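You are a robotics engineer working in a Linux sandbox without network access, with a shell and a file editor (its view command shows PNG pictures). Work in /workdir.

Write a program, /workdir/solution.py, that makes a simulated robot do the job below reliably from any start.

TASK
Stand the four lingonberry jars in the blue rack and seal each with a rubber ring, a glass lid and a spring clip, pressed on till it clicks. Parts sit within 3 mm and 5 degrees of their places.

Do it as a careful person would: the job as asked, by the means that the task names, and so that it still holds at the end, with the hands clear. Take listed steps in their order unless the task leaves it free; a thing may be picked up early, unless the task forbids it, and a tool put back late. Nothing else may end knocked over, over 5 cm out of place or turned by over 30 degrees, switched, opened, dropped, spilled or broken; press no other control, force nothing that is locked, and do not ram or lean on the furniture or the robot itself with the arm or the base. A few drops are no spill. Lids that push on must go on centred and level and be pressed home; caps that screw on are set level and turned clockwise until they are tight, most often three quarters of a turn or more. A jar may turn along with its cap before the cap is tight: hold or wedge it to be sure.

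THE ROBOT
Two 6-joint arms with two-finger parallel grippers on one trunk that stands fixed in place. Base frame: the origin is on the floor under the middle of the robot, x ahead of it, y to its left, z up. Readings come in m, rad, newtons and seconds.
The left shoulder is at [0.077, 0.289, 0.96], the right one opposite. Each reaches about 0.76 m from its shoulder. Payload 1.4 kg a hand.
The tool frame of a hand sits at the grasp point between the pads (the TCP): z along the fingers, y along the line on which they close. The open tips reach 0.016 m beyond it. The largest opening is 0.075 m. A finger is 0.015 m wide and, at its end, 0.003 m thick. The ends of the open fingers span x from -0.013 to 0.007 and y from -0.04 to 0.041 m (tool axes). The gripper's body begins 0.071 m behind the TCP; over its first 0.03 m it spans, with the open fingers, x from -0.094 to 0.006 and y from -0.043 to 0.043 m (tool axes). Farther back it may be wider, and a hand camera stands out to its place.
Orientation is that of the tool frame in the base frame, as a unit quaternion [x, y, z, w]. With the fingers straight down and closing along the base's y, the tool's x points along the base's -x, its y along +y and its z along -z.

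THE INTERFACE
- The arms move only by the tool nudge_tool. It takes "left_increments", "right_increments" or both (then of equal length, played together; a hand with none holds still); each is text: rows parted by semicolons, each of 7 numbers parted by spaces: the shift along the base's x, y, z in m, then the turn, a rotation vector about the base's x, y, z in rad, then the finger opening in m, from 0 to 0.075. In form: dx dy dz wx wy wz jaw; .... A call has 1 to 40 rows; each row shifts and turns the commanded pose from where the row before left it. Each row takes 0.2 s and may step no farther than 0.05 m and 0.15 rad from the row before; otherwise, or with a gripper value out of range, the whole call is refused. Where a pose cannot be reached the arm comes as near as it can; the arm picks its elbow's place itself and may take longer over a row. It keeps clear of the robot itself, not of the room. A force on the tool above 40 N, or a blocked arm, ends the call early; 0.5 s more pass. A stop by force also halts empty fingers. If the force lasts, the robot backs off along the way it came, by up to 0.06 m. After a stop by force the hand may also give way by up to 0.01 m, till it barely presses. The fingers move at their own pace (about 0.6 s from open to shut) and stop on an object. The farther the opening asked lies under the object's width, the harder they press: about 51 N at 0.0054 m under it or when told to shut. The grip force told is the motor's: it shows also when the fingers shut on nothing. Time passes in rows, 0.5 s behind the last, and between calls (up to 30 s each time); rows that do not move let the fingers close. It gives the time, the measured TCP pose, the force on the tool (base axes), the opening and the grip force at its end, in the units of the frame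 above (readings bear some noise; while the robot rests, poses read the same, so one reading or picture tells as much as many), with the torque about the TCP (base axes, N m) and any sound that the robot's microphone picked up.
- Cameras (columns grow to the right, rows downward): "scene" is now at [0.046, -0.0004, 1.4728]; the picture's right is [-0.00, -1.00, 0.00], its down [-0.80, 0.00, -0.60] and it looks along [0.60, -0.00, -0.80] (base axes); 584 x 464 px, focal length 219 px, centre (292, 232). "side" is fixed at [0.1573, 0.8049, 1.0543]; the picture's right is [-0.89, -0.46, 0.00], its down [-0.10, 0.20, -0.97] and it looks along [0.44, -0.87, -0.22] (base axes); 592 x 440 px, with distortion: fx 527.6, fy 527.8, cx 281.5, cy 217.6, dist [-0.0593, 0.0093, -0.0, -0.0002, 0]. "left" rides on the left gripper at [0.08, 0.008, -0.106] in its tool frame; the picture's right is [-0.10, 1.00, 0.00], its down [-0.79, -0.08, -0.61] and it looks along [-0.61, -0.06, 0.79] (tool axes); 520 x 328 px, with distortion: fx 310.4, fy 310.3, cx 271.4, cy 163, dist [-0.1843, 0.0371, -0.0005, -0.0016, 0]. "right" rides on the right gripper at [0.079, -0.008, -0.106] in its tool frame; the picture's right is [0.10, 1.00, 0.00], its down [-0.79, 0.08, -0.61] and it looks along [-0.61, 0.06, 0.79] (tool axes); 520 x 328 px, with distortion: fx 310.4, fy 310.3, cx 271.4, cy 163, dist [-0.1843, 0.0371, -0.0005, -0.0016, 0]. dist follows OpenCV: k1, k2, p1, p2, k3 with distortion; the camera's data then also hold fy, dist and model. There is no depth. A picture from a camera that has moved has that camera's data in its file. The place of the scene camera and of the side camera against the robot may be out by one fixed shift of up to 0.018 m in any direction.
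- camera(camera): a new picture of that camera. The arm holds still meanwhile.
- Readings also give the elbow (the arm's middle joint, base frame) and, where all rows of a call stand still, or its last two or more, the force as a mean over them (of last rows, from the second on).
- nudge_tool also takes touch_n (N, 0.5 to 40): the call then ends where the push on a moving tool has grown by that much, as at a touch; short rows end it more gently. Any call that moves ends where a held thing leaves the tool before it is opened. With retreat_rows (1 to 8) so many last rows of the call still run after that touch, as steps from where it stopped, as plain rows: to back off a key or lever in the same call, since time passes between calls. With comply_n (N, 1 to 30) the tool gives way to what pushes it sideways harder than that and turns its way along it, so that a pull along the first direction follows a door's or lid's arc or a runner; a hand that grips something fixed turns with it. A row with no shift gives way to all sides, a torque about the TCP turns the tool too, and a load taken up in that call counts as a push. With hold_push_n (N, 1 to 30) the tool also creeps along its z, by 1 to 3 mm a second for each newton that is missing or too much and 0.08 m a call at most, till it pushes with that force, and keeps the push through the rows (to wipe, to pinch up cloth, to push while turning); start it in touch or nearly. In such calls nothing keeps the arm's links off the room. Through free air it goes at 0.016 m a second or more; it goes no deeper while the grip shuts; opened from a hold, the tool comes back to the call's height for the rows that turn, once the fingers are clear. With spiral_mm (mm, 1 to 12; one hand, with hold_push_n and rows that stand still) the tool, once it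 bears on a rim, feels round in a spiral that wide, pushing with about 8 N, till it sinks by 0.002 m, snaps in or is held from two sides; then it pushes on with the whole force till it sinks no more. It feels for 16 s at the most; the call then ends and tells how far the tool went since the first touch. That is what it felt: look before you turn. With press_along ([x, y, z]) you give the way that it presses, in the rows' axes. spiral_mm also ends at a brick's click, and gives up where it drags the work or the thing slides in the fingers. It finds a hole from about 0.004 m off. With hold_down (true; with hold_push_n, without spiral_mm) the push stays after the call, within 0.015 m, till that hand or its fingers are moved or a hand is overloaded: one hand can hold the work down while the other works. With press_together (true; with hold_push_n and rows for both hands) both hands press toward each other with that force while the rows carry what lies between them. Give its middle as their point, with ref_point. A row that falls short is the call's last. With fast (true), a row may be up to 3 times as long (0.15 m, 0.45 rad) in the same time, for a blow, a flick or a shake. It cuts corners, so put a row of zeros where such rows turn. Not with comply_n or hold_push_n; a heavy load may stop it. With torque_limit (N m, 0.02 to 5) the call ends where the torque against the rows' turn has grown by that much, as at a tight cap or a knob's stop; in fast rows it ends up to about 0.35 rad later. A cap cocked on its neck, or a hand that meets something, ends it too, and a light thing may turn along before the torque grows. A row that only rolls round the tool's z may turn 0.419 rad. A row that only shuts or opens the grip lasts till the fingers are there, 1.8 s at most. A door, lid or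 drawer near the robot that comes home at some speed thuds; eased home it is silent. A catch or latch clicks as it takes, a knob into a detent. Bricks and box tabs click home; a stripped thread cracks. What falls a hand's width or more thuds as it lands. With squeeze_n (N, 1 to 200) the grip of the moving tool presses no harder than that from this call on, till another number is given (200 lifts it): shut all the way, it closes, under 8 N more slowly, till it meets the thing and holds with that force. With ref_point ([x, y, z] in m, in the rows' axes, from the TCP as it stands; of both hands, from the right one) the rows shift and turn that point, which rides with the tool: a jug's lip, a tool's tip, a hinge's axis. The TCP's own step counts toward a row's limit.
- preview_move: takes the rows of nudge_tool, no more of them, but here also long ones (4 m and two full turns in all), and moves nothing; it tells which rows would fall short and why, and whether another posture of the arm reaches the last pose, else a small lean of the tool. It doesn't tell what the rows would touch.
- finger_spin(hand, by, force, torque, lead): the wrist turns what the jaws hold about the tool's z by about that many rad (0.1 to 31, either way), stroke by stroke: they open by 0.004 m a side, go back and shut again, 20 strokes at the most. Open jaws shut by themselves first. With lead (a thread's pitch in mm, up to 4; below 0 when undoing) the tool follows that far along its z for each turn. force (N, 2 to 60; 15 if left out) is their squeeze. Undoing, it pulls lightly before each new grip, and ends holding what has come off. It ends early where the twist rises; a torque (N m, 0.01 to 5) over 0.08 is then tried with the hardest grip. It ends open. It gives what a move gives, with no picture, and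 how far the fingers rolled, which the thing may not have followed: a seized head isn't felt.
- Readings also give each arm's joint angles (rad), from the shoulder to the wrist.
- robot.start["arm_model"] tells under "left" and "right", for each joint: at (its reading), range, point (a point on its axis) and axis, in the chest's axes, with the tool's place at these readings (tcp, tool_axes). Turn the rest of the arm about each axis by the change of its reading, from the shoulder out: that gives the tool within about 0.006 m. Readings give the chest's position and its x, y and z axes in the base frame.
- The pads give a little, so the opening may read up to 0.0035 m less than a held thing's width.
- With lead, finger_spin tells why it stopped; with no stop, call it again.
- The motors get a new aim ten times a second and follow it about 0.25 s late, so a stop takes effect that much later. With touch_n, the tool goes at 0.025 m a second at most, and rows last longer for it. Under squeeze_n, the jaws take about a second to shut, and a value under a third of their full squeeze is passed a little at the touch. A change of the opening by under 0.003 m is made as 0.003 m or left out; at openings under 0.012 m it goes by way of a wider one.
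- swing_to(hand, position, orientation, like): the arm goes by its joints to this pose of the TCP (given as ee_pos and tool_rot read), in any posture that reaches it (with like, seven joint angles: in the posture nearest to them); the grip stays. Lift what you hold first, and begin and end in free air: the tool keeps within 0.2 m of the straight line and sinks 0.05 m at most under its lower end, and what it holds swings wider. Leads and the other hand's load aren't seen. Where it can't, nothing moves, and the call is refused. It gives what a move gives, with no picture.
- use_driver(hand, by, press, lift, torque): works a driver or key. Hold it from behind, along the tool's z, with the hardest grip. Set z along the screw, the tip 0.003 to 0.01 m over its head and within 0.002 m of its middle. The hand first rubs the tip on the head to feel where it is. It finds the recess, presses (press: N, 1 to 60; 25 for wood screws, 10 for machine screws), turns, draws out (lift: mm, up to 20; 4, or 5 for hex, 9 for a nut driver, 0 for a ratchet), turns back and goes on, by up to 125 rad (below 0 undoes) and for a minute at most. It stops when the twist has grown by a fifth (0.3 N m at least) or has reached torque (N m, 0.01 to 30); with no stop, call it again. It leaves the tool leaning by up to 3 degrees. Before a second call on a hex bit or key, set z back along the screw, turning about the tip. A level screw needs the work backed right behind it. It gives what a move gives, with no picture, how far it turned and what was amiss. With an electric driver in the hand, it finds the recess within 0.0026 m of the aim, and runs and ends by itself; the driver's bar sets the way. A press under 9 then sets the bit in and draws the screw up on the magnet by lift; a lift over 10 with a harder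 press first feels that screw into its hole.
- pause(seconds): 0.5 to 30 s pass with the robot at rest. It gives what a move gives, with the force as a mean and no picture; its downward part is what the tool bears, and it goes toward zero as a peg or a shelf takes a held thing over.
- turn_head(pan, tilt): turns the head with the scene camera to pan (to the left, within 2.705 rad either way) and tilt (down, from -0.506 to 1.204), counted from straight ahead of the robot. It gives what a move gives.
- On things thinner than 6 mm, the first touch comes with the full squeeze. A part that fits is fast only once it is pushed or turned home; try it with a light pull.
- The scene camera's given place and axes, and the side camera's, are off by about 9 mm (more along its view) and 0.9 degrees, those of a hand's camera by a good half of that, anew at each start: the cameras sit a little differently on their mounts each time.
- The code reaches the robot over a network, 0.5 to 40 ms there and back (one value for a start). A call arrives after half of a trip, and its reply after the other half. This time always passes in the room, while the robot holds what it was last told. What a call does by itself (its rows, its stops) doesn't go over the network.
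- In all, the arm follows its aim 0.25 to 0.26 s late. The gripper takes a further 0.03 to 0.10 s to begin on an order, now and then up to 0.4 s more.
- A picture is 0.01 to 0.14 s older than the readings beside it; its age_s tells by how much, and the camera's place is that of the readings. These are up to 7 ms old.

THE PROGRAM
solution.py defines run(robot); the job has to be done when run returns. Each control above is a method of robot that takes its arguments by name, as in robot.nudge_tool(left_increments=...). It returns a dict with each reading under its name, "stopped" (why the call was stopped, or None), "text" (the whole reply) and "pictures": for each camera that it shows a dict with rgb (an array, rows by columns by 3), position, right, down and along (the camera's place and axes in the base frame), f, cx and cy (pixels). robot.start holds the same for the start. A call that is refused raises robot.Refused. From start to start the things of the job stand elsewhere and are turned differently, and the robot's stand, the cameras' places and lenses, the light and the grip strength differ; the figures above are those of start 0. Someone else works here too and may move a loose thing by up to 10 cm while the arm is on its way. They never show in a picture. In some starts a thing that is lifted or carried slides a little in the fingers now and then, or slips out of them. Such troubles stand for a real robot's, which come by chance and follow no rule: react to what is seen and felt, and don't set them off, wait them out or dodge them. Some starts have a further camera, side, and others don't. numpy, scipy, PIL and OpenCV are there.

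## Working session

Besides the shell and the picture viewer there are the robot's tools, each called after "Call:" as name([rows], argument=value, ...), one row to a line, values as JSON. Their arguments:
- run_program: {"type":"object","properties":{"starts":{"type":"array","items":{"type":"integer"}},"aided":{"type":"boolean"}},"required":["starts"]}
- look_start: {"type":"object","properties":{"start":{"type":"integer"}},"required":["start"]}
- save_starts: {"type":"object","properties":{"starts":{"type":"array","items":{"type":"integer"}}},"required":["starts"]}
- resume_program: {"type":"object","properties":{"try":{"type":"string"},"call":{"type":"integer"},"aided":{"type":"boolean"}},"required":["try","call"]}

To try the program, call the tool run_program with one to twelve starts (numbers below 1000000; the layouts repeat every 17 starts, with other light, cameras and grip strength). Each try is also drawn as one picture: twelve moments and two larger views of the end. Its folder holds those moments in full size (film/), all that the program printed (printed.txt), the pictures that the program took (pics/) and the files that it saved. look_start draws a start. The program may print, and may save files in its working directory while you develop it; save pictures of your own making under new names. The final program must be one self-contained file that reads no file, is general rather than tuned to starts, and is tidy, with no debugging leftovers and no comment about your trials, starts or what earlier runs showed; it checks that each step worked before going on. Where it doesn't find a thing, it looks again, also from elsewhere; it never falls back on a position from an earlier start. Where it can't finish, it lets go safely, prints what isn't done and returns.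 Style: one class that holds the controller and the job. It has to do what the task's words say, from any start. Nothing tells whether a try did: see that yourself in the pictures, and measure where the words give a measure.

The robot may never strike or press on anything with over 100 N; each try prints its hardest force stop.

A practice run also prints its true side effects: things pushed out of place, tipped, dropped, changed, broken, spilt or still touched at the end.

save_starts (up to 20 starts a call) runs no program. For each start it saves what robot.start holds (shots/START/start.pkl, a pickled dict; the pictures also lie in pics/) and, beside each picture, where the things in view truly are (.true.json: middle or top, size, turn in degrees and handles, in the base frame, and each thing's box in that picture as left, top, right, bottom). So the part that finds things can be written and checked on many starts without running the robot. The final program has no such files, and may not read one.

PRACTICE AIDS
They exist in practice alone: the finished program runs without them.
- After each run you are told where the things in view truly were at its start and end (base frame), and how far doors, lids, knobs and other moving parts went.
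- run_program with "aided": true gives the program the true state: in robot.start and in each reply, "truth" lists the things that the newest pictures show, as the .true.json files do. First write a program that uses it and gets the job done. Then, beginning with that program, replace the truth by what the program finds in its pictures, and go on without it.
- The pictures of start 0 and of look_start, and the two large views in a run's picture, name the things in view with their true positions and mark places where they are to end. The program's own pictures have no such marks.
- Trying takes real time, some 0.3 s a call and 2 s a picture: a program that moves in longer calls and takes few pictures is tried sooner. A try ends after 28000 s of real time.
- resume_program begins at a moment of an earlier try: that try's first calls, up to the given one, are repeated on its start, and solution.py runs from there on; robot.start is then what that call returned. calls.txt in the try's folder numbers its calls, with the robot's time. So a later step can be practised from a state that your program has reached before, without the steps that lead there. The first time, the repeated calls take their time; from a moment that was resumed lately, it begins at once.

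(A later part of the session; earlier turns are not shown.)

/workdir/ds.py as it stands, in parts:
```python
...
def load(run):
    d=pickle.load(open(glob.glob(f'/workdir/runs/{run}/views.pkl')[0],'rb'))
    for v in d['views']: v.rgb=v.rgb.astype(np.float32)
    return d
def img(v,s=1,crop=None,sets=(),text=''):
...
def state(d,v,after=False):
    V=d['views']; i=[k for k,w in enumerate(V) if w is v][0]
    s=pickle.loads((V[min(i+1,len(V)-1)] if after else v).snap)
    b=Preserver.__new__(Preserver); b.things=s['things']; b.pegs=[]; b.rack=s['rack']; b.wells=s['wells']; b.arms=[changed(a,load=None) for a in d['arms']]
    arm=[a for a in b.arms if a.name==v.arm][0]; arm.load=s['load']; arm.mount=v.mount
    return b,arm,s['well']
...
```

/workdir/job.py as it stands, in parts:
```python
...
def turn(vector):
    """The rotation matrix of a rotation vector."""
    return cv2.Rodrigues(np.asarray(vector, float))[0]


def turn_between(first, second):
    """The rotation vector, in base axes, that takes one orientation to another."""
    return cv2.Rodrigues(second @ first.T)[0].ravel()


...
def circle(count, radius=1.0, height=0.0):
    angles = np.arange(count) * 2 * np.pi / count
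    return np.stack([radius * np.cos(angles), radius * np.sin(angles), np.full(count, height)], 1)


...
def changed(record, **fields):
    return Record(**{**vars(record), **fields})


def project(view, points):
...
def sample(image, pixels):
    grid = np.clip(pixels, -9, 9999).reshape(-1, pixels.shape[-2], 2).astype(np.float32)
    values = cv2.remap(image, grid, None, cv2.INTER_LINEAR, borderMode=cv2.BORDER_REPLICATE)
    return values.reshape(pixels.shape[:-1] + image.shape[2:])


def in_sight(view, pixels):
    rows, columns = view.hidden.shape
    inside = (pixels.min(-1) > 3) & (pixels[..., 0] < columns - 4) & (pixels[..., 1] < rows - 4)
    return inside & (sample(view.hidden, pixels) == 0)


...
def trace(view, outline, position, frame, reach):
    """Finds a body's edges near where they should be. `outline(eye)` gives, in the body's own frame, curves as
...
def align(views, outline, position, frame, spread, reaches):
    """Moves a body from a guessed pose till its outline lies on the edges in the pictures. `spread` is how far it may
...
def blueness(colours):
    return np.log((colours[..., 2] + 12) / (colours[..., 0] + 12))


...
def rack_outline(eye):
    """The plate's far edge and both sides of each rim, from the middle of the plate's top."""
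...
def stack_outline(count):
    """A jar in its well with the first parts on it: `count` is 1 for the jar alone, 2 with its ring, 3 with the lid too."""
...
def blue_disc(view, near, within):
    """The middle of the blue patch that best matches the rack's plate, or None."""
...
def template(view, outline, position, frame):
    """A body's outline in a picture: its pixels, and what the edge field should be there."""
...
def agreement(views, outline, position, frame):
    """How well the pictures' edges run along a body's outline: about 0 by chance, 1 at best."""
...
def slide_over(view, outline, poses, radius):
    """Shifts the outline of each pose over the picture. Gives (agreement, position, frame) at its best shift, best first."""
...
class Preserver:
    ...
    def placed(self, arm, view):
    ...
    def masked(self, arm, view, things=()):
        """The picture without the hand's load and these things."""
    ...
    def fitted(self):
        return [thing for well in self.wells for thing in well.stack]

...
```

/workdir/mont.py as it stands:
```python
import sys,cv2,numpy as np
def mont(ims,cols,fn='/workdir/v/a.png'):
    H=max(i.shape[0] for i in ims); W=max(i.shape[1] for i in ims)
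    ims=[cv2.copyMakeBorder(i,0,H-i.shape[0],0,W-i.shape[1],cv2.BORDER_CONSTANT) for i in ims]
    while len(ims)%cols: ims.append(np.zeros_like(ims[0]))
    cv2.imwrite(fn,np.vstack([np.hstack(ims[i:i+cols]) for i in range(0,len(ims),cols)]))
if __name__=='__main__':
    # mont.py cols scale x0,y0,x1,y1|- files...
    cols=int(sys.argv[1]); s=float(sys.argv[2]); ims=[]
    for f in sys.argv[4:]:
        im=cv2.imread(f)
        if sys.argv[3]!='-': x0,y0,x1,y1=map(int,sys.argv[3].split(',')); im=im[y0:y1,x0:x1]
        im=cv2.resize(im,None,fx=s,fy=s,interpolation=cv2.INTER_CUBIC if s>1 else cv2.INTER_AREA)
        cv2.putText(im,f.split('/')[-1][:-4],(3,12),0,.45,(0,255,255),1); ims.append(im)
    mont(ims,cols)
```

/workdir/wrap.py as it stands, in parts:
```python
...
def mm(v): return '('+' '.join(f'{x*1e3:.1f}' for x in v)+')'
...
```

```bash
cd /workdir && cat lg.sh; ls runs/046_start8; grep -h " again" runs/046_start8/out.txt runs/046_start10/out.txt | cut -c1-200 | tr '\n' ';'; echo; sed -n '/step 4 /,/step 6 /p' runs/046_start8/out.txt | cut -c1-200
```

```text
#!/bin/bash
# lg.sh run : brief log
grep -E "===|TROUBLE|EXAMINE|NOT SEEN|PINCH|stacks|real|Error|LIMIT|  !|lower False|press" runs/$1/out.txt | grep -v "left the tool\|heard: snap'\]" | sed -e 's/EXAMINE//; s/known /k/; s/plan [0-9.]*s //; s/=== step/#/' | cut -c1-${2:-150}
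calls.txt
ck
film
film.png
out.txt
pics
printed.txt
solution.py
views.pkl
[54 86s]  again (0.3 1.9 0.0);[79 131s]  again (0.6 0.5 0.0);[110 182s]  again (0.9 -0.3 0.0);[135 227s]  again (0.2 -0.5 0.0);[186 322s]  again (-0.0 -0.8 0.0);[231 406s]  again (0.6 -1.3 0.0);[287 510s]  again (-0.6 -0.9 0.0);[388 669s]  again (-1.0 -0.9 0.0);[440 753s]  again (0.1 -0.2 0.0);[477 807s]  again (-0.6 1.1 0.0);[512 859s]  again (-1.6 1.4 0.0);[536 896s]  again (1.7 0.7 0.0);[567 953s]  again (0.6 -0.3 0.0);[596 1003s]  again (1.8 -0.8 0.0);[621 1044s]  again (1.2 -0.1 0.0);[654 1100s]  again (0.1 -1.2 0.0);[690 1160s]  again (0.7 0.4 0.0);[721 1210s]  again (1.0 1.6 0.0);[762 1276s]  again (-2.2 -1.6 0.0);[53 82s]  again (2.5 -0.1 0.0);[84 133s]  again (3.5 -1.7 0.0);[114 190s]  again (2.4 -0.6 0.0);[142 239s]  again (0.9 -0.4 0.0);[184 311s]  again (0.9 0.2 0.0);[263 437s]  again (1.4 0.3 0.0);[318 527s]  again (-0.5 -0.5 0.0);[354 582s]  again (0.3 0.1 0.0);[379 622s]  again (0.8 -0.8 0.0);[408 671s]  again (0.3 -1.2 0.0);[435 717s]  again (-0.9 -3.2 0.0);[463 767s]  again (2.1 -0.2 0.0);[490 811s]  again (0.5 -0.5 0.0);[523 869s]  again (-1.0 1.1 0.0);[557 926s]  again (-0.0 -0.3 0.0);[589 977s]  again (0.0 -0.5 0.0);
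[130 217s] === step 4 jar known 1 plan 0.1s left [0.244 0.404 0.752] tilt 0.2 cost 0.5 lean 0 yaw 29 side 0
[133 224s]  seen [0.2342 0.4069 0.75  ] tilt 0.2 score 0.76 ([0.258, 0.407, 0.786], 0)
[135 227s]  again (0.2 -0.5 0.0)
[136 230s]  in err (-0.2 -0.0 0.2)
[140 234s]  load (3.4 0.8 62.9) d (0.7 0.8 -0.2) pitch 0.0 roll -0.7 score 0.77/0.63 w 0.0574
[143 240s]  load (3.4 0.8 62.9) d (-0.0 -0.0 -0.2) pitch -0.4 roll -0.6 score 0.73/0.70 w 0.0574
[143 240s]  rack None
[153 256s]  rack None
[157 266s]  load (3.4 0.8 62.9) d (-0.0 -0.1 -0.2) pitch -0.3 roll -0.6 score 0.73/0.71 w 0.0574
[157 266s]  rack None
[161 273s]  rack ('(-1.5 -0.3 -0.1)', 0.64, 135)
[165 284s]  load (3.4 0.8 62.9) d (-0.0 0.0 -0.3) pitch -0.5 roll -0.6 score 0.71/0.69 w 0.0574
[165 284s]  rack None
[175 300s]  rack None
[175 300s] TROUBLE the place for the jar can't be seen
[181 313s] === step 5 jar known 1 plan 0.2s left [0.234 0.406 0.75 ] tilt 0.0 cost 0.8 lean 0 yaw -14 side 0
[184 318s]  seen [0.2358 0.4098 0.7501] tilt 0.4 score 0.72 ([0.259, 0.407, 0.786], 0)
[186 322s]  again (-0.0 -0.8 0.0)
[187 325s]  in err (0.6 0.2 0.7)
[191 328s]  load (2.8 0.4 62.9) d (-0.5 0.4 -0.8) pitch -0.1 roll -0.3 score 0.79/0.67 w 0.0574
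[194 334s]  load (2.8 0.4 62.9) d (0.0 -0.1 -0.0) pitch -0.3 roll -0.3 score 0.76/0.74 w 0.0574
[194 334s]  rack None
[198 342s]  rack ('(-0.7 -0.9 -0.1)', 0.64, 132)
[202 352s]  load (2.8 0.4 62.9) d (0.0 -0.0 -0.1) pitch -0.3 roll -0.2 score 0.70/0.68 w 0.0574
[202 352s]  rack None
[212 368s]  rack None
[216 377s]  load (2.8 0.4 62.9) d (0.0 -0.1 -0.0) pitch -0.2 roll -0.3 score 0.72/0.72 w 0.0574
[216 377s]  rack None
[220 385s]  rack ('(-0.6 -0.7 -0.3)', 0.69, 131)
[220 385s] TROUBLE the place for the jar can't be seen
[226 398s] === step 6 jar known 1 plan 0.2s left [0.236 0.409 0.75 ] tilt 0.0 cost 1.4 lean 0 yaw 47 side 0
```

```bash
cd /workdir && cat ds.py sv.py
```

```text
import sys,glob; sys.path.insert(0,'/workdir')
from wrap import *
from mont import mont
def load(run):
    d=pickle.load(open(glob.glob(f'/workdir/runs/{run}/views.pkl')[0],'rb'))
    for v in d['views']: v.rgb=v.rgb.astype(np.float32)
    return d
def img(v,s=1,crop=None,sets=(),text=''):
    im=cv2.resize(v.rgb[...,::-1].astype(np.uint8),None,fx=s,fy=s,interpolation=cv2.INTER_CUBIC if s>1 else cv2.INTER_AREA)
    for uv,col in sets:
        for p in uv:
            if np.all(np.abs(p)<3000): cv2.circle(im,(int(round((p[0]+.5)*s-.5)),int(round((p[1]+.5)*s-.5))),1 if s>=2 else 0,col,-1)
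    if crop is not None:
        x0,y0,x1,y1=[int(c*s) for c in crop]; im=cv2.copyMakeBorder(im,2000,2000,2000,2000,0)[y0+2000:y1+2000,x0+2000:x1+2000].copy()
    if text: cv2.putText(im,text,(3,12),0,.42,(0,0,0),3); cv2.putText(im,text,(3,12),0,.42,(0,255,255),1)
    return im
RUNS=['031_start2','031_start5']+[f'033_start{s}' for s in(4,7,9,13,14,16)]
def world(d):
    """truth -> model world, by the rack"""
    t=[t for v in d['views'] for t in v.truth if 'rack' in t['name']][0]
    y=turn_between(np.eye(3),d['rack'].frame)[2]-t['yaw']*DEG; y=(y+np.pi/4)%(np.pi/2)-np.pi/4; R=turn(UP*y)
    return lambda c: R@(np.array(c)-flat(t['centre']))+flat(d['rack'].position)
def closeups(kind):
    for r in RUNS:
        d=load(r); W=world(d)
        for v in d['views']:
            if isinstance(v.tag,dict) and KIND[v.tag['name']]==kind: yield r,v,v.tag,W(v.tag['centre'])
def box(v,c,half):
    u=project(v,c); return (u[0]-half,u[1]-half,u[0]+half,u[1]+half)
def rect(v,o,ex,ey,half=.05,s=8):
    a=np.arange(-half*1000*s,half*1000*s)/s/1000; P=o+a[None,:,None]*ex-a[:,None,None]*ey
    im=cv2.remap(v.rgb,project(v,P).astype(np.float32),None,cv2.INTER_CUBIC); im=np.clip(im/np.percentile(im,97),0,1)**.9*255; im=im[...,::-1].astype(np.uint8).copy(); n=len(a)
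    for k in range(-int(half*100),int(half*100)+1):
        u=int(n/2+k*10*s); cv2.line(im,(u,0),(u,8),(0,0,0)); cv2.line(im,(0,u),(8,u),(0,0,0)); cv2.putText(im,str(k*10),(u-8,20),0,.35,(0,0,0)); cv2.putText(im,str(-k*10),(10,u+4),0,.35,(0,0,0))
        for j in range(-int(half*100),int(half*100)+1): cv2.circle(im,(u,int(n/2+j*10*s)),1,(255,255,0),-1)
    return im
HT={'jar':.0365,'ring':.0015,'lid':.0065,'clip':.0225}
def draw(v,f,s=1.5,half=78,text='',outline=None):
    px,_=template(v,outline or OUTLINE[f.kind],f.position,f.frame)
    return img(v,s,box(v,f.position+f.frame[:,2]*HT[f.kind],half),[(px,(255,255,0))],text)
def state(d,v,after=False):
    V=d['views']; i=[k for k,w in enumerate(V) if w is v][0]
    s=pickle.loads((V[min(i+1,len(V)-1)] if after else v).snap)
    b=Preserver.__new__(Preserver); b.things=s['things']; b.pegs=[]; b.rack=s['rack']; b.wells=s['wells']; b.arms=[changed(a,load=None) for a in d['arms']]
    arm=[a for a in b.arms if a.name==v.arm][0]; arm.load=s['load']; arm.mount=v.mount
    return b,arm,s['well']
def ckpt(run,n):
    b=Preserver.__new__(Preserver); b.__dict__.update(pickle.load(open(f'/workdir/runs/{run}/ck/{n}.pkl','rb'))); return b
# sv.py run cols scale call call ... : show the pictures taken at these calls (or ranges a-b)
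from ds import *
d=load(sys.argv[1]); want=[tuple(map(int,(a.split('-')*2)[:2])) if '-' in a else (int(a),int(a)) for a in sys.argv[4:]]
mont([img(v,float(sys.argv[3]),text=f'{v.call} {v.tag}') for v in d['views'] if any(a<=v.call<=b for a,b in want)],int(sys.argv[2]))
```

```bash
cd /workdir && python sv.py 046_start8 3 1 143 157 165 194 202 216 && echo ok
```

```text
ok
```

View /workdir/v/a.png

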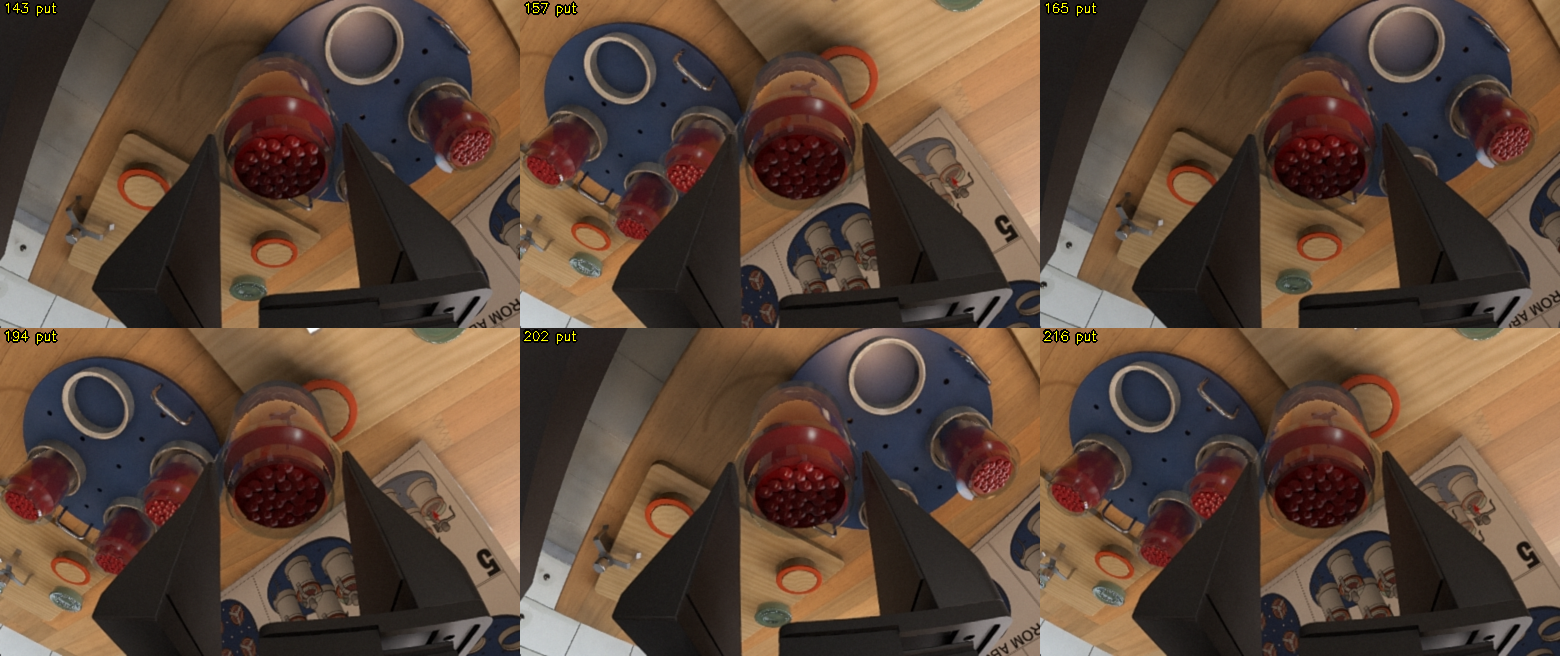

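```bash
cd /workdir && cat > t27.py <<'E'
from ds import *
d=load('046_start8'); ims=[]
for v in d['views']:
    if v.call in(143,157,165,194,202,216,175,153,212):
        b,arm,well=state(d,v)
        view=b.masked(arm,v,b.fitted())
        sc,position,frame=slide_over(view,rack_outline,[(b.rack.position,b.rack.frame)],0.015)[0]
        f=align([view],rack_outline,position,frame,[0.01,0.01,0.0005,0.003,0.003,0.1],(6,4,3,2,2))
        print(v.call,round(sc,2),mm(position-b.rack.position),mm(f.position-b.rack.position),round(f.fit,2),f.seen)
        px,_=template(view,rack_outline,f.position,f.frame); e=trace(view,rack_outline,f.position,f.frame,2)
        w=changed(view,rgb=view.rgb*(1-.5*(view.hidden>0))[...,None])
        ims.append(img(w,1.5,None,[(px[in_sight(view,px)],(0,0,255)),(e.pixels,(0,255,0))],str(v.call)))
mont(ims[:6],2)
E
python t27.py
```

```text
143 0.25 (-2.2 -0.6 0.0) (-1.8 -0.6 0.6) 0.43 107
153 0.38 (-7.7 6.4 0.0) (-6.8 5.6 0.0) 0.61 166
157 0.08 (2.8 16.8 0.0) (4.8 19.9 -0.3) 0.08 156
165 0.23 (4.1 -2.1 0.0) (3.5 -1.6 0.2) 0.42 93
175 0.36 (-1.0 5.1 0.0) (-1.7 4.1 0.1) 0.69 140
194 0.08 (1.7 16.9 0.0) (4.4 17.6 0.0) 0.03 151
202 0.24 (4.3 -4.7 0.0) (3.7 -3.3 0.4) 0.39 96
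212 0.34 (-0.8 3.8 0.0) (-1.2 3.1 -0.1) 0.65 133
216 0.08 (2.2 17.7 0.0) (4.1 20.2 -0.1) 0.06 158
```

View /workdir/v/a.png

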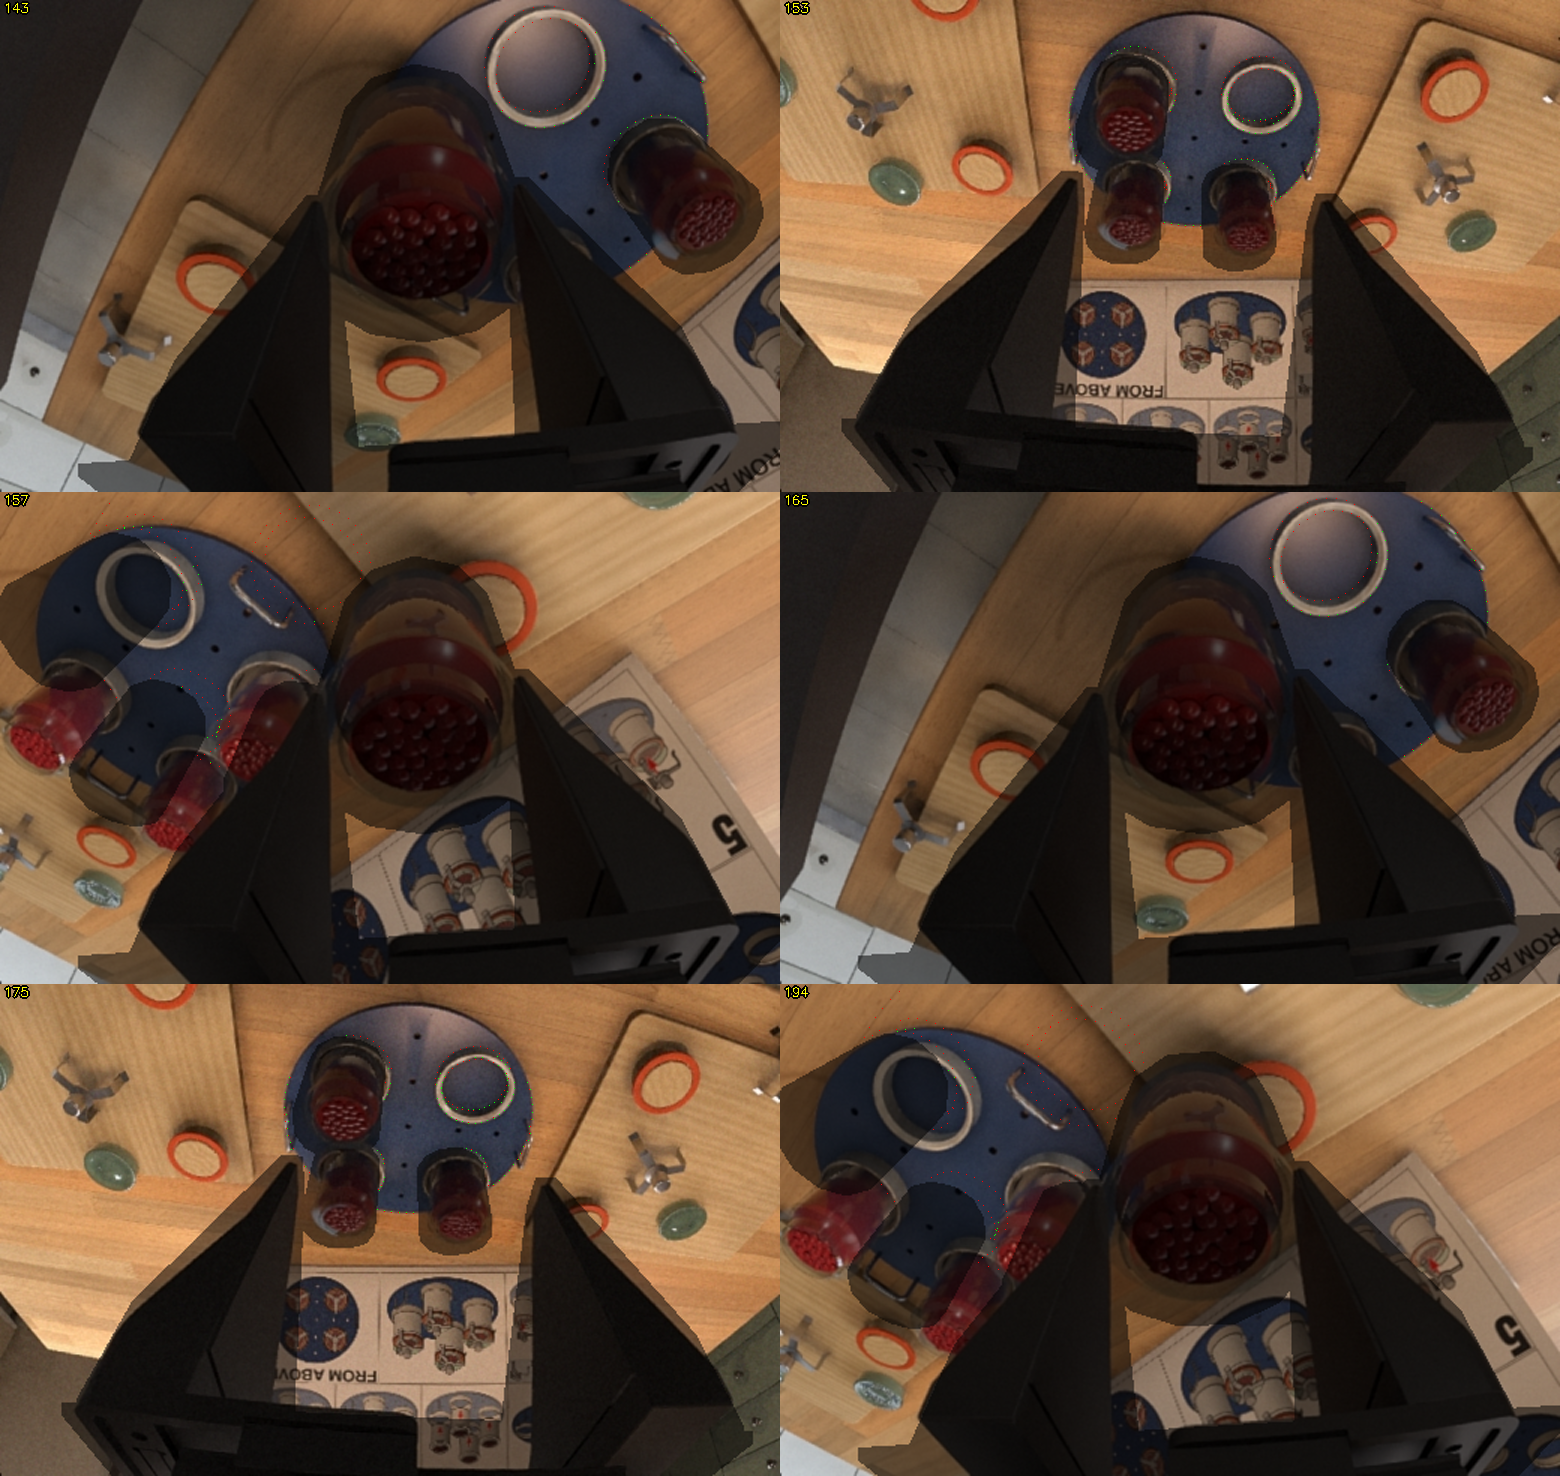

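```bash
cd /workdir && cat > t28.py <<'E'
from ds import *
d=load('046_start8'); ims=[]
for v in d['views']:
    if 143<v.call<=161 or 165<v.call<=175:
        b,arm,well=state(d,v)
        if arm.load: continue
        def outline(eye):
            return rack_outline(eye) + [(points + place, *rest) for well in b.wells if well.stack
                                        for place in [well.place + UP * (PARTS["jar"].seat - PLATE)]
                                        for points, *rest in stack_outline(len(well.stack))(eye - place)]
        m0=blue_disc(v,b.rack.position,.2)
        print(v.call,'rack yaw',turn_between(np.eye(3),b.rack.frame)[2]/DEG,b.rack.position,m0)
        if m0 is None: ims.append(img(v,1,text=str(v.call))); continue
        m=align([v],plate_outline,m0,np.eye(3),[0.02,0.02]+[0.001]*4,(16,10,6,4)).position
        poses=[(m,b.rack.frame@turn(UP*y)) for y in np.arange(-44,45,2)*DEG]
        R=slide_over(v,outline,poses,0.01)
        print('  ',m,[(round(float(s),2),round(turn_between(np.eye(3),f)[2]/DEG)) for s,p,f in R[:6]])
        px,_=template(v,outline,*R[0][1:]); px2,_=template(v,plate_outline,m,np.eye(3))
        ims.append(img(v,1,None,[(px,(0,255,0)),(px2,(0,0,255))],str(v.call)))
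mont(ims,3)
E
python t28.py
```

```text
147 rack yaw 5.994144098936504 [ 0.4008 -0.0129  0.746 ] None
150 rack yaw 5.994144098936504 [ 0.4008 -0.0129  0.746 ] None
153 rack yaw 5.994144098936504 [ 0.4008 -0.0129  0.746 ] [0.4104 0.0282 0.746 ]
   [0.4011 0.0318 0.7461] [(0.13, -38), (0.13, -36), (0.12, -34), (0.1, -32), (0.09, 34), (0.09, 36)]
161 rack yaw -38.00585590106335 [0.3865 0.0386 0.746 ] [ 0.3987 -0.0106  0.746 ]
   [ 0.3956 -0.0117  0.7457] [(0.48, 6), (0.41, 4), (0.4, -82), (0.35, 2), (0.34, -80), (0.31, 0)]
169 rack yaw 6.203040772396505 [ 0.3957 -0.0118  0.746 ] None
172 rack yaw 6.203040772396505 [ 0.3957 -0.0118  0.746 ] None
175 rack yaw 6.203040772396505 [ 0.3957 -0.0118  0.746 ] [0.4088 0.0264 0.746 ]
   [0.3994 0.0315 0.7462] [(0.15, -38), (0.14, -36), (0.14, -34), (0.12, -32), (0.1, -30), (0.09, 34)]
```

View /workdir/v/a.png

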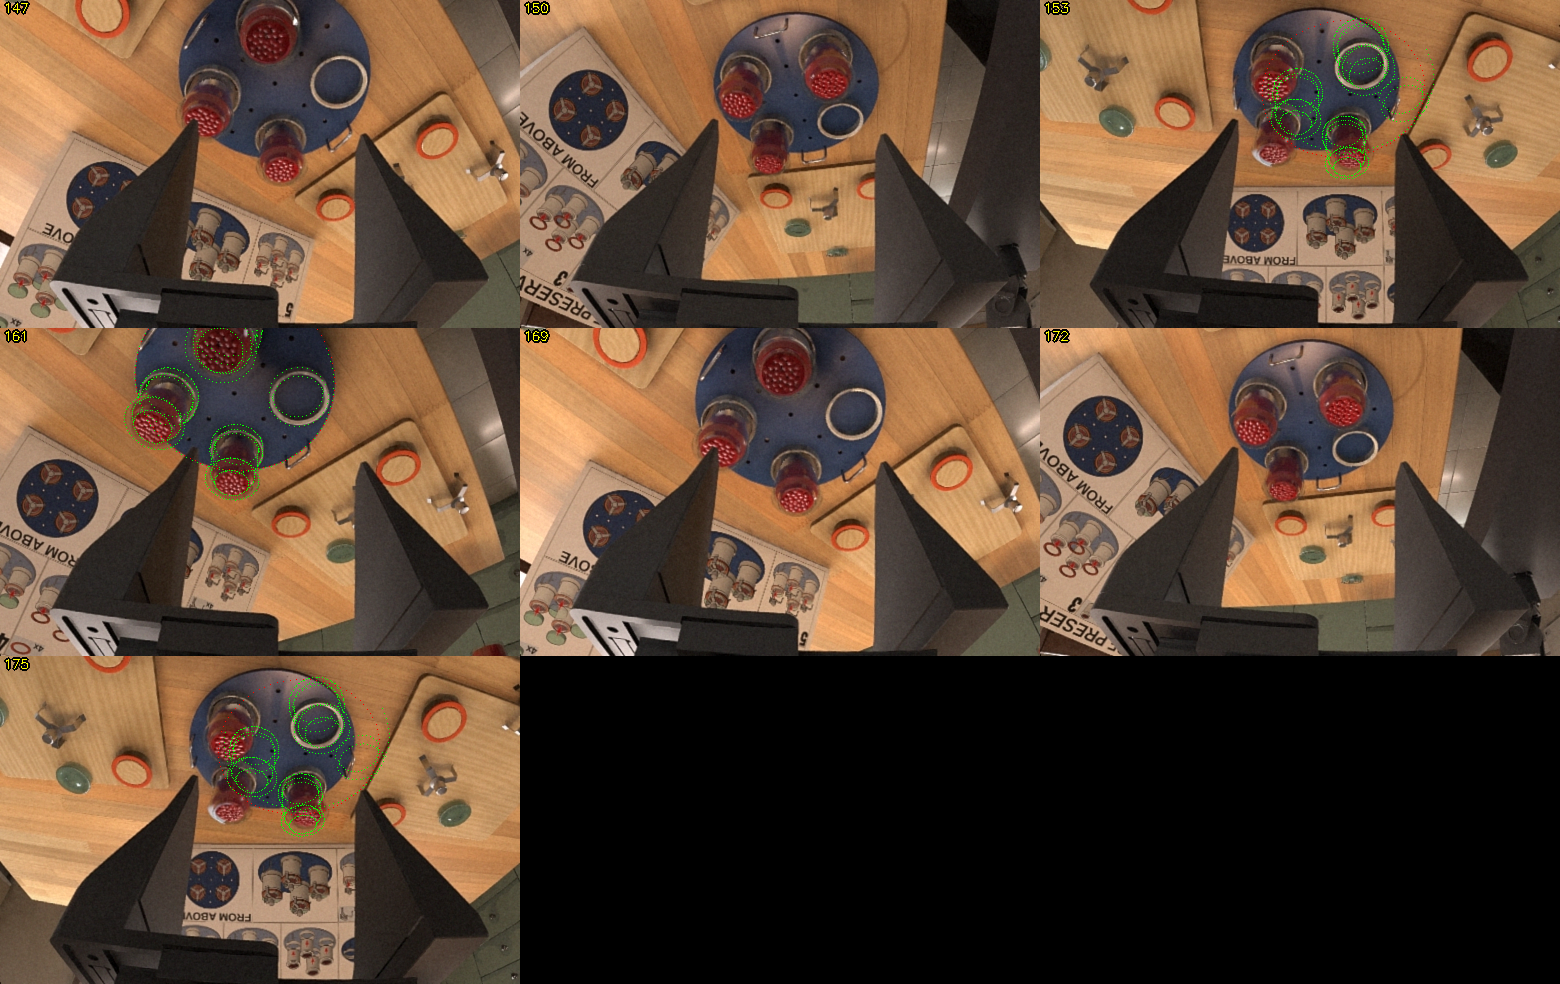

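```bash
cd /workdir && ls runs/*/views.pkl | tr '\n' ' '; cat > t29.py <<'E'
from ds import *
import glob
seen=set()
for f in sorted(glob.glob('runs/*/views.pkl'),reverse=True):
    r=f.split('/')[1]; s=r.split('_')[1]
    try: d=load(r)
    except Exception as e: continue
    if s in seen or len(d['views'])<8 or d['views'][0].call>20: continue
    seen.add(s)
    for name in('left','right'):
        P=[];T=[];F=[]
        for v in [v for v in d['views'] if v.arm==name][:4]:
            arm=[a for a in d['arms'] if a.name==name][0]
            b=Preserver.__new__(Preserver); v=b.placed(arm,v)
            c=d['rack'].position
            for L,pts in((P,np.vstack([c+circle(40,.1),c+circle(8,.015)])),(T,c+circle(40,.125)-UP*.006)):
                px=project(v,pts); L+=list(sample(cv2.GaussianBlur(v.rgb,(0,0),1),px)[in_sight(v,px)])
            F+=list(v.rgb[cv2.erode(v.hidden,np.ones((25,25)))>0][::20])
        if not P: continue
        P,T,F=map(np.array,(P,T,F)); fm=np.median(F,0); fm=F.mean(0)
        print(r,name,'plate',np.percentile(blueness(P),[5,20,50]).round(2),'table',np.percentile(blueness(T),[50,90]).round(2),'finger',fm.round(0),round(float(np.log(fm[2]/fm[0])),2),round(float(np.log(fm[0]/fm[1])),2))
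E
python t29.py
```

```text
runs/031_start2/views.pkl runs/031_start5/views.pkl runs/033_start13/views.pkl runs/033_start14/views.pkl runs/033_start16/views.pkl runs/033_start4/views.pkl runs/033_start7/views.pkl runs/033_start9/views.pkl runs/034_start0/views.pkl runs/034_start2/views.pkl runs/035_start0/views.pkl runs/035_start1/views.pkl runs/036_start1/views.pkl runs/036_start18/views.pkl runs/037_start0/views.pkl runs/038_start0/views.pkl runs/039_start0/views.pkl runs/040_start1/views.pkl runs/040_start2/views.pkl runs/041_start2/views.pkl runs/042_start2/views.pkl runs/043_start2/views.pkl runs/043_start7/views.pkl runs/044_start3/views.pkl runs/044_start6/views.pkl runs/045_start6/views.pkl runs/046_start10/views.pkl runs/046_start8/views.pkl 046_start8 left plate [-0.24 -0.13  0.34] table [-0.78 -0.62] finger [49. 43. 39.] -0.22 0.13
046_start8 right plate [-0.29 -0.1   0.27] table [-0.81 -0.68] finger [60. 50. 43.] -0.32 0.17
046_start10 left plate [-0.18 -0.05  0.31] table [-0.72 -0.49] finger [72. 65. 60.] -0.18 0.1
046_start10 right plate [-0.14  0.    0.34] table [-0.64 -0.55] finger [63. 57. 54.] -0.16 0.09
044_start6 left plate [-0.21 -0.07  0.34] table [-0.68 -0.51] finger [67. 61. 57.] -0.16 0.1
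044_start6 right plate [-0.2  -0.03  0.3 ] table [-0.7  -0.47] finger [46. 41. 40.] -0.15 0.11
044_start3 left plate [-0.3  -0.12  0.32] table [-0.79 -0.64] finger [69. 62. 60.] -0.15 0.1
044_start3 right plate [-0.23 -0.05  0.29] table [-0.76 -0.63] finger [66. 61. 58.] -0.12 0.08
043_start7 left plate [-0.15 -0.02  0.37] table [-0.67 -0.55] finger [67. 61. 58.] -0.15 0.1
043_start7 right plate [-0.17 -0.02  0.32] table [-0.68 -0.59] finger [70. 61. 56.] -0.23 0.13
043_start2 left plate [-0.14  0.01  0.38] table [-0.62 -0.48] finger [61. 58. 56.] -0.08 0.06
043_start2 right plate [-0.18 -0.08  0.31] table [-0.71 -0.58] finger [63. 56. 53.] -0.16 0.11
040_start1 left plate [-0.2  -0.04  0.4 ] table [-0.66 -0.52] finger [54. 49. 48.] -0.13 0.1
040_start1 right plate [-0.26 -0.07  0.28] table [-0.72 -0.52] finger [62. 55. 51.] -0.18 0.12
039_start0 left plate [-0.23 -0.12  0.3 ] table [-0.76 -0.45] finger [59. 52. 47.] -0.24 0.14
039_start0 right plate [-0.24 -0.09  0.27] table [-0.77 -0.63] finger [53. 46. 40.] -0.28 0.15
036_start18 left plate [-0.13 -0.02  0.42] table [-0.69 -0.55] finger [49. 44. 41.] -0.17 0.09
036_start18 right plate [-0.1   0.03  0.42] table [-0.63 -0.43] finger [54. 50. 45.] -0.18 0.08
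033_start9 left plate [-0.14  0.04  0.37] table [-0.54 -0.35] finger [67. 62. 62.] -0.08 0.07
033_start9 right plate [-0.13  0.06  0.46] table [-0.61 -0.34] finger [64. 61. 62.] -0.03 0.04
033_start4 left plate [-0.16 -0.01  0.43] table [-0.62 -0.45] finger [76. 72. 69.] -0.1 0.05
033_start4 right plate [-0.25 -0.04  0.32] table [-0.73 -0.56] finger [73. 65. 59.] -0.21 0.12
033_start16 left plate [-0.27 -0.05  0.32] table [-0.78 -0.62] finger [52. 44. 41.] -0.25 0.17
033_start16 right plate [-0.27 -0.02  0.29] table [-0.78 -0.63] finger [51. 43. 39.] -0.27 0.16
033_start14 left plate [-0.11  0.03  0.41] table [-0.66 -0.48] finger [69. 67. 68.] -0.01 0.03
033_start14 right plate [-0.1   0.    0.37] table [-0.62 -0.46] finger [69. 65. 65.] -0.06 0.05
033_start13 left plate [-0.24 -0.1   0.32] table [-0.71 -0.51] finger [68. 60. 55.] -0.21 0.13
033_start13 right plate [-0.26 -0.08  0.31] table [-0.73 -0.58] finger [66. 57. 53.] -0.23 0.14
031_start5 left plate [-0.24 -0.14  0.38] table [-0.73 -0.12] finger [73. 68. 63.] -0.16 0.08
031_start5 right plate [-0.17 -0.06  0.36] table [-0.66 -0.2 ] finger [51. 47. 44.] -0.15 0.08
```

```bash
cd /workdir && cat > t30.py <<'E'
from ds import *
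def var(tone,least): return lambda eye:[(p,t,tone,least) for p,t,_,_ in rack_outline(eye)]
VS={'b25':var(blueness,.25),'b12':var(blueness,.12),'n15':var(None,.15),'n08':var(None,.08)}
rng=np.random.default_rng(0)
R={k:[] for k in VS}; Wr={k:[] for k in VS}
for r in('043_start2','043_start7','044_start3','044_start6','046_start10','046_start8'):
    d=load(r)
    for v in d['views']:
        if v.tag not in('put','hover') or not hasattr(v,'snap'): continue
        b,arm,well=state(d,v)
        if not arm.load or arm.load.thing.kind!='jar' or abs(turn_between(b.rack.frame,d['rack'].frame)[2])>.1: continue
        view=b.masked(arm,v,b.fitted()); line=f'{r} {v.call} {v.tag} n{len(b.fitted())}'
        sc,position,frame=slide_over(view,rack_outline,[(b.rack.position,b.rack.frame)],0.015)[0]
        a=rng.uniform(0,6.3); wp=b.rack.position+rng.uniform(.03,.1)*np.array([np.cos(a),np.sin(a),0])
        _,wp,wf=slide_over(view,rack_outline,[(wp,b.rack.frame)],0.015)[0]
        for k,o in VS.items():
            f=align([view],o,position,frame,[0.01,0.01,0.0005,0.003,0.003,0.1],(6,4,3,2,2)); ag=agreement([view],o,f.position,f.frame)
            w=align([view],o,wp,wf,[0.01,0.01,0.0005,0.003,0.003,0.1],(6,4,3,2,2))
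            s=f.position+f.frame@well.place
            if k=='b25': s0=s
            R[k].append((f.fit,ag,np.linalg.norm(s-s0)*1e3,f.seen,v.tag=='put')); Wr[k].append((w.fit,agreement([view],o,w.position,w.frame),w.seen))
            line+=f' | {f.fit:.2f} {ag:.2f} {np.linalg.norm(s-s0)*1e3:.1f}'
        if R['b25'][-1][0]<.6: print(line,f.seen)
for k in VS:
    A=np.array(R[k]); B=np.array(Wr[k]); B=B[B[:,2]>35]
    for m in(1,0): a=A[A[:,4]==m]; print(k,'put' if m else 'hover',len(a),'fit',np.percentile(a[:,0],[0,10,50]).round(2),'ag',np.percentile(a[:,1],[0,10,50]).round(2),'seen',np.percentile(a[:,3],[0,10,50]),'shift',np.percentile(a[:,2],[50,90,100]).round(1))
    print('   wrong fit',np.percentile(B[:,0],[50,90,100]).round(2),'ag',np.percentile(B[:,1],[50,90,100]).round(2))
E
python t30.py
```

```text
043_start2 126 put n1 | 0.55 0.55 0.0 | 0.68 0.56 0.5 | 0.83 0.57 0.9 | 0.83 0.57 0.9 133
043_start7 261 put n2 | 0.53 0.56 0.0 | 0.78 0.56 0.8 | 0.86 0.56 0.9 | 0.86 0.56 0.9 118
044_start3 93 put n1 | 0.56 0.66 0.0 | 0.63 0.66 0.1 | 0.89 0.66 0.2 | 0.89 0.66 0.2 173
044_start6 142 put n3 | 0.47 0.49 0.0 | 0.63 0.50 0.2 | 0.78 0.50 1.1 | 0.81 0.50 1.1 93
044_start6 150 put n3 | 0.51 0.50 0.0 | 0.66 0.50 0.2 | 0.80 0.50 1.0 | 0.82 0.50 1.0 93
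046_start8 143 put n3 | 0.43 0.51 0.0 | 0.52 0.50 0.4 | 0.82 0.51 0.6 | 0.83 0.51 0.6 105
046_start8 165 put n3 | 0.42 0.48 0.0 | 0.49 0.48 0.2 | 0.77 0.48 0.3 | 0.77 0.48 0.3 93
046_start8 202 put n3 | 0.39 0.49 0.0 | 0.48 0.48 0.3 | 0.83 0.49 0.4 | 0.84 0.49 0.4 95
046_start8 239 put n3 | 0.41 0.49 0.0 | 0.55 0.49 0.1 | 0.79 0.49 0.5 | 0.81 0.49 0.5 94
046_start8 261 put n3 | 0.41 0.48 0.0 | 0.46 0.48 0.2 | 0.76 0.49 0.2 | 0.77 0.49 0.2 94
b25 put 30 fit [0.39 0.42 0.71] ag [0.46 0.49 0.56] seen [ 74.   93.  110.5] shift [0. 0. 0.]
b25 hover 23 fit [0.61 0.67 0.74] ag [0.16 0.32 0.38] seen [24.  47.4 61. ] shift [0. 0. 0.]
   wrong fit [0.09 0.47 0.92] ag [0.1  0.35 0.67]
b12 put 30 fit [0.46 0.52 0.78] ag [0.46 0.48 0.56] seen [ 74.   93.  110.5] shift [0.1 0.4 0.8]
b12 hover 23 fit [0.64 0.76 0.83] ag [0.16 0.32 0.38] seen [24.  47.6 61. ] shift [0.1 0.4 0.5]
   wrong fit [0.11 0.41 0.92] ag [0.09 0.29 0.68]
n15 put 30 fit [0.7  0.76 0.86] ag [0.46 0.49 0.56] seen [ 74.  93. 111.] shift [0.2 0.9 1.1]
n15 hover 23 fit [0.52 0.78 0.88] ag [0.16 0.31 0.38] seen [24.  47.4 63. ] shift [0.1 0.3 4. ]
   wrong fit [0.19 0.34 0.5 ] ag [0.08 0.22 0.42]
n08 put 30 fit [0.7  0.77 0.86] ag [0.46 0.49 0.56] seen [ 74.  93. 111.] shift [0.2 0.9 1.1]
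n08 hover 23 fit [0.52 0.78 0.88] ag [0.16 0.31 0.38] seen [24.  47.4 63. ] shift [0.1 0.3 3.4]
   wrong fit [0.29 0.41 0.64] ag [0.09 0.2  0.42]
```

```bash
cd /workdir && sed -i "s/^VS=.*/VS={'b25':var(blueness,.25),'k2':var(lambda c:blueness(c)+.2*darkness(c),.12),'k4':var(lambda c:blueness(c)+.4*darkness(c),.12),'k8':var(lambda c:blueness(c)+.8*darkness(c),.15)}/; s/rng.uniform(.03,.1)/rng.uniform(.03,.075)/" t30.py && python t30.py
```

```text
043_start2 126 put n1 | 0.55 0.55 0.0 | 0.74 0.56 0.6 | 0.66 0.56 0.3 | 0.58 0.56 0.3 132
043_start7 261 put n2 | 0.53 0.56 0.0 | 0.76 0.56 0.7 | 0.76 0.56 0.7 | 0.75 0.56 0.5 119
044_start3 93 put n1 | 0.56 0.66 0.0 | 0.68 0.66 0.1 | 0.69 0.66 0.1 | 0.62 0.66 0.2 173
044_start6 142 put n3 | 0.47 0.49 0.0 | 0.65 0.50 0.2 | 0.65 0.50 0.4 | 0.63 0.50 0.3 93
044_start6 150 put n3 | 0.51 0.50 0.0 | 0.68 0.50 0.3 | 0.68 0.50 0.4 | 0.61 0.50 0.3 93
046_start8 143 put n3 | 0.43 0.51 0.0 | 0.59 0.49 0.6 | 0.58 0.49 0.7 | 0.58 0.50 0.2 107
046_start8 165 put n3 | 0.42 0.48 0.0 | 0.55 0.47 0.4 | 0.56 0.48 0.3 | 0.59 0.48 0.1 93
046_start8 202 put n3 | 0.39 0.49 0.0 | 0.56 0.48 0.4 | 0.57 0.48 0.2 | 0.58 0.48 0.1 95
046_start8 239 put n3 | 0.41 0.49 0.0 | 0.59 0.48 0.4 | 0.59 0.48 0.2 | 0.57 0.49 0.1 94
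046_start8 261 put n3 | 0.41 0.48 0.0 | 0.55 0.47 0.5 | 0.57 0.48 0.3 | 0.60 0.48 0.1 94
b25 put 30 fit [0.39 0.42 0.71] ag [0.46 0.49 0.56] seen [ 74.   93.  110.5] shift [0. 0. 0.]
b25 hover 23 fit [0.61 0.67 0.74] ag [0.16 0.32 0.38] seen [24.  47.4 61. ] shift [0. 0. 0.]
   wrong fit [0.1  0.46 0.92] ag [0.09 0.47 0.68]
k2 put 30 fit [0.55 0.58 0.77] ag [0.46 0.48 0.56] seen [ 74.   93.  110.5] shift [0.1 0.6 0.7]
k2 hover 23 fit [0.51 0.76 0.82] ag [0.16 0.31 0.38] seen [24.  47.6 63. ] shift [0.1 0.4 3.8]
   wrong fit [0.12 0.43 0.92] ag [0.08 0.28 0.68]
k4 put 30 fit [0.56 0.58 0.75] ag [0.46 0.48 0.56] seen [ 74.  93. 111.] shift [0.1 0.4 0.7]
k4 hover 23 fit [0.51 0.71 0.82] ag [0.16 0.31 0.38] seen [24.  47.6 63. ] shift [0.1 0.3 3.8]
   wrong fit [0.12 0.39 0.92] ag [0.08 0.3  0.67]
k8 put 30 fit [0.56 0.58 0.69] ag [0.46 0.48 0.56] seen [ 74.  93. 111.] shift [0.1 0.3 0.5]
k8 hover 23 fit [0.49 0.63 0.78] ag [0.16 0.31 0.38] seen [24.  47.6 63. ] shift [0.1 0.4 3.9]
   wrong fit [0.12 0.36 0.86] ag [0.08 0.27 0.68]
```

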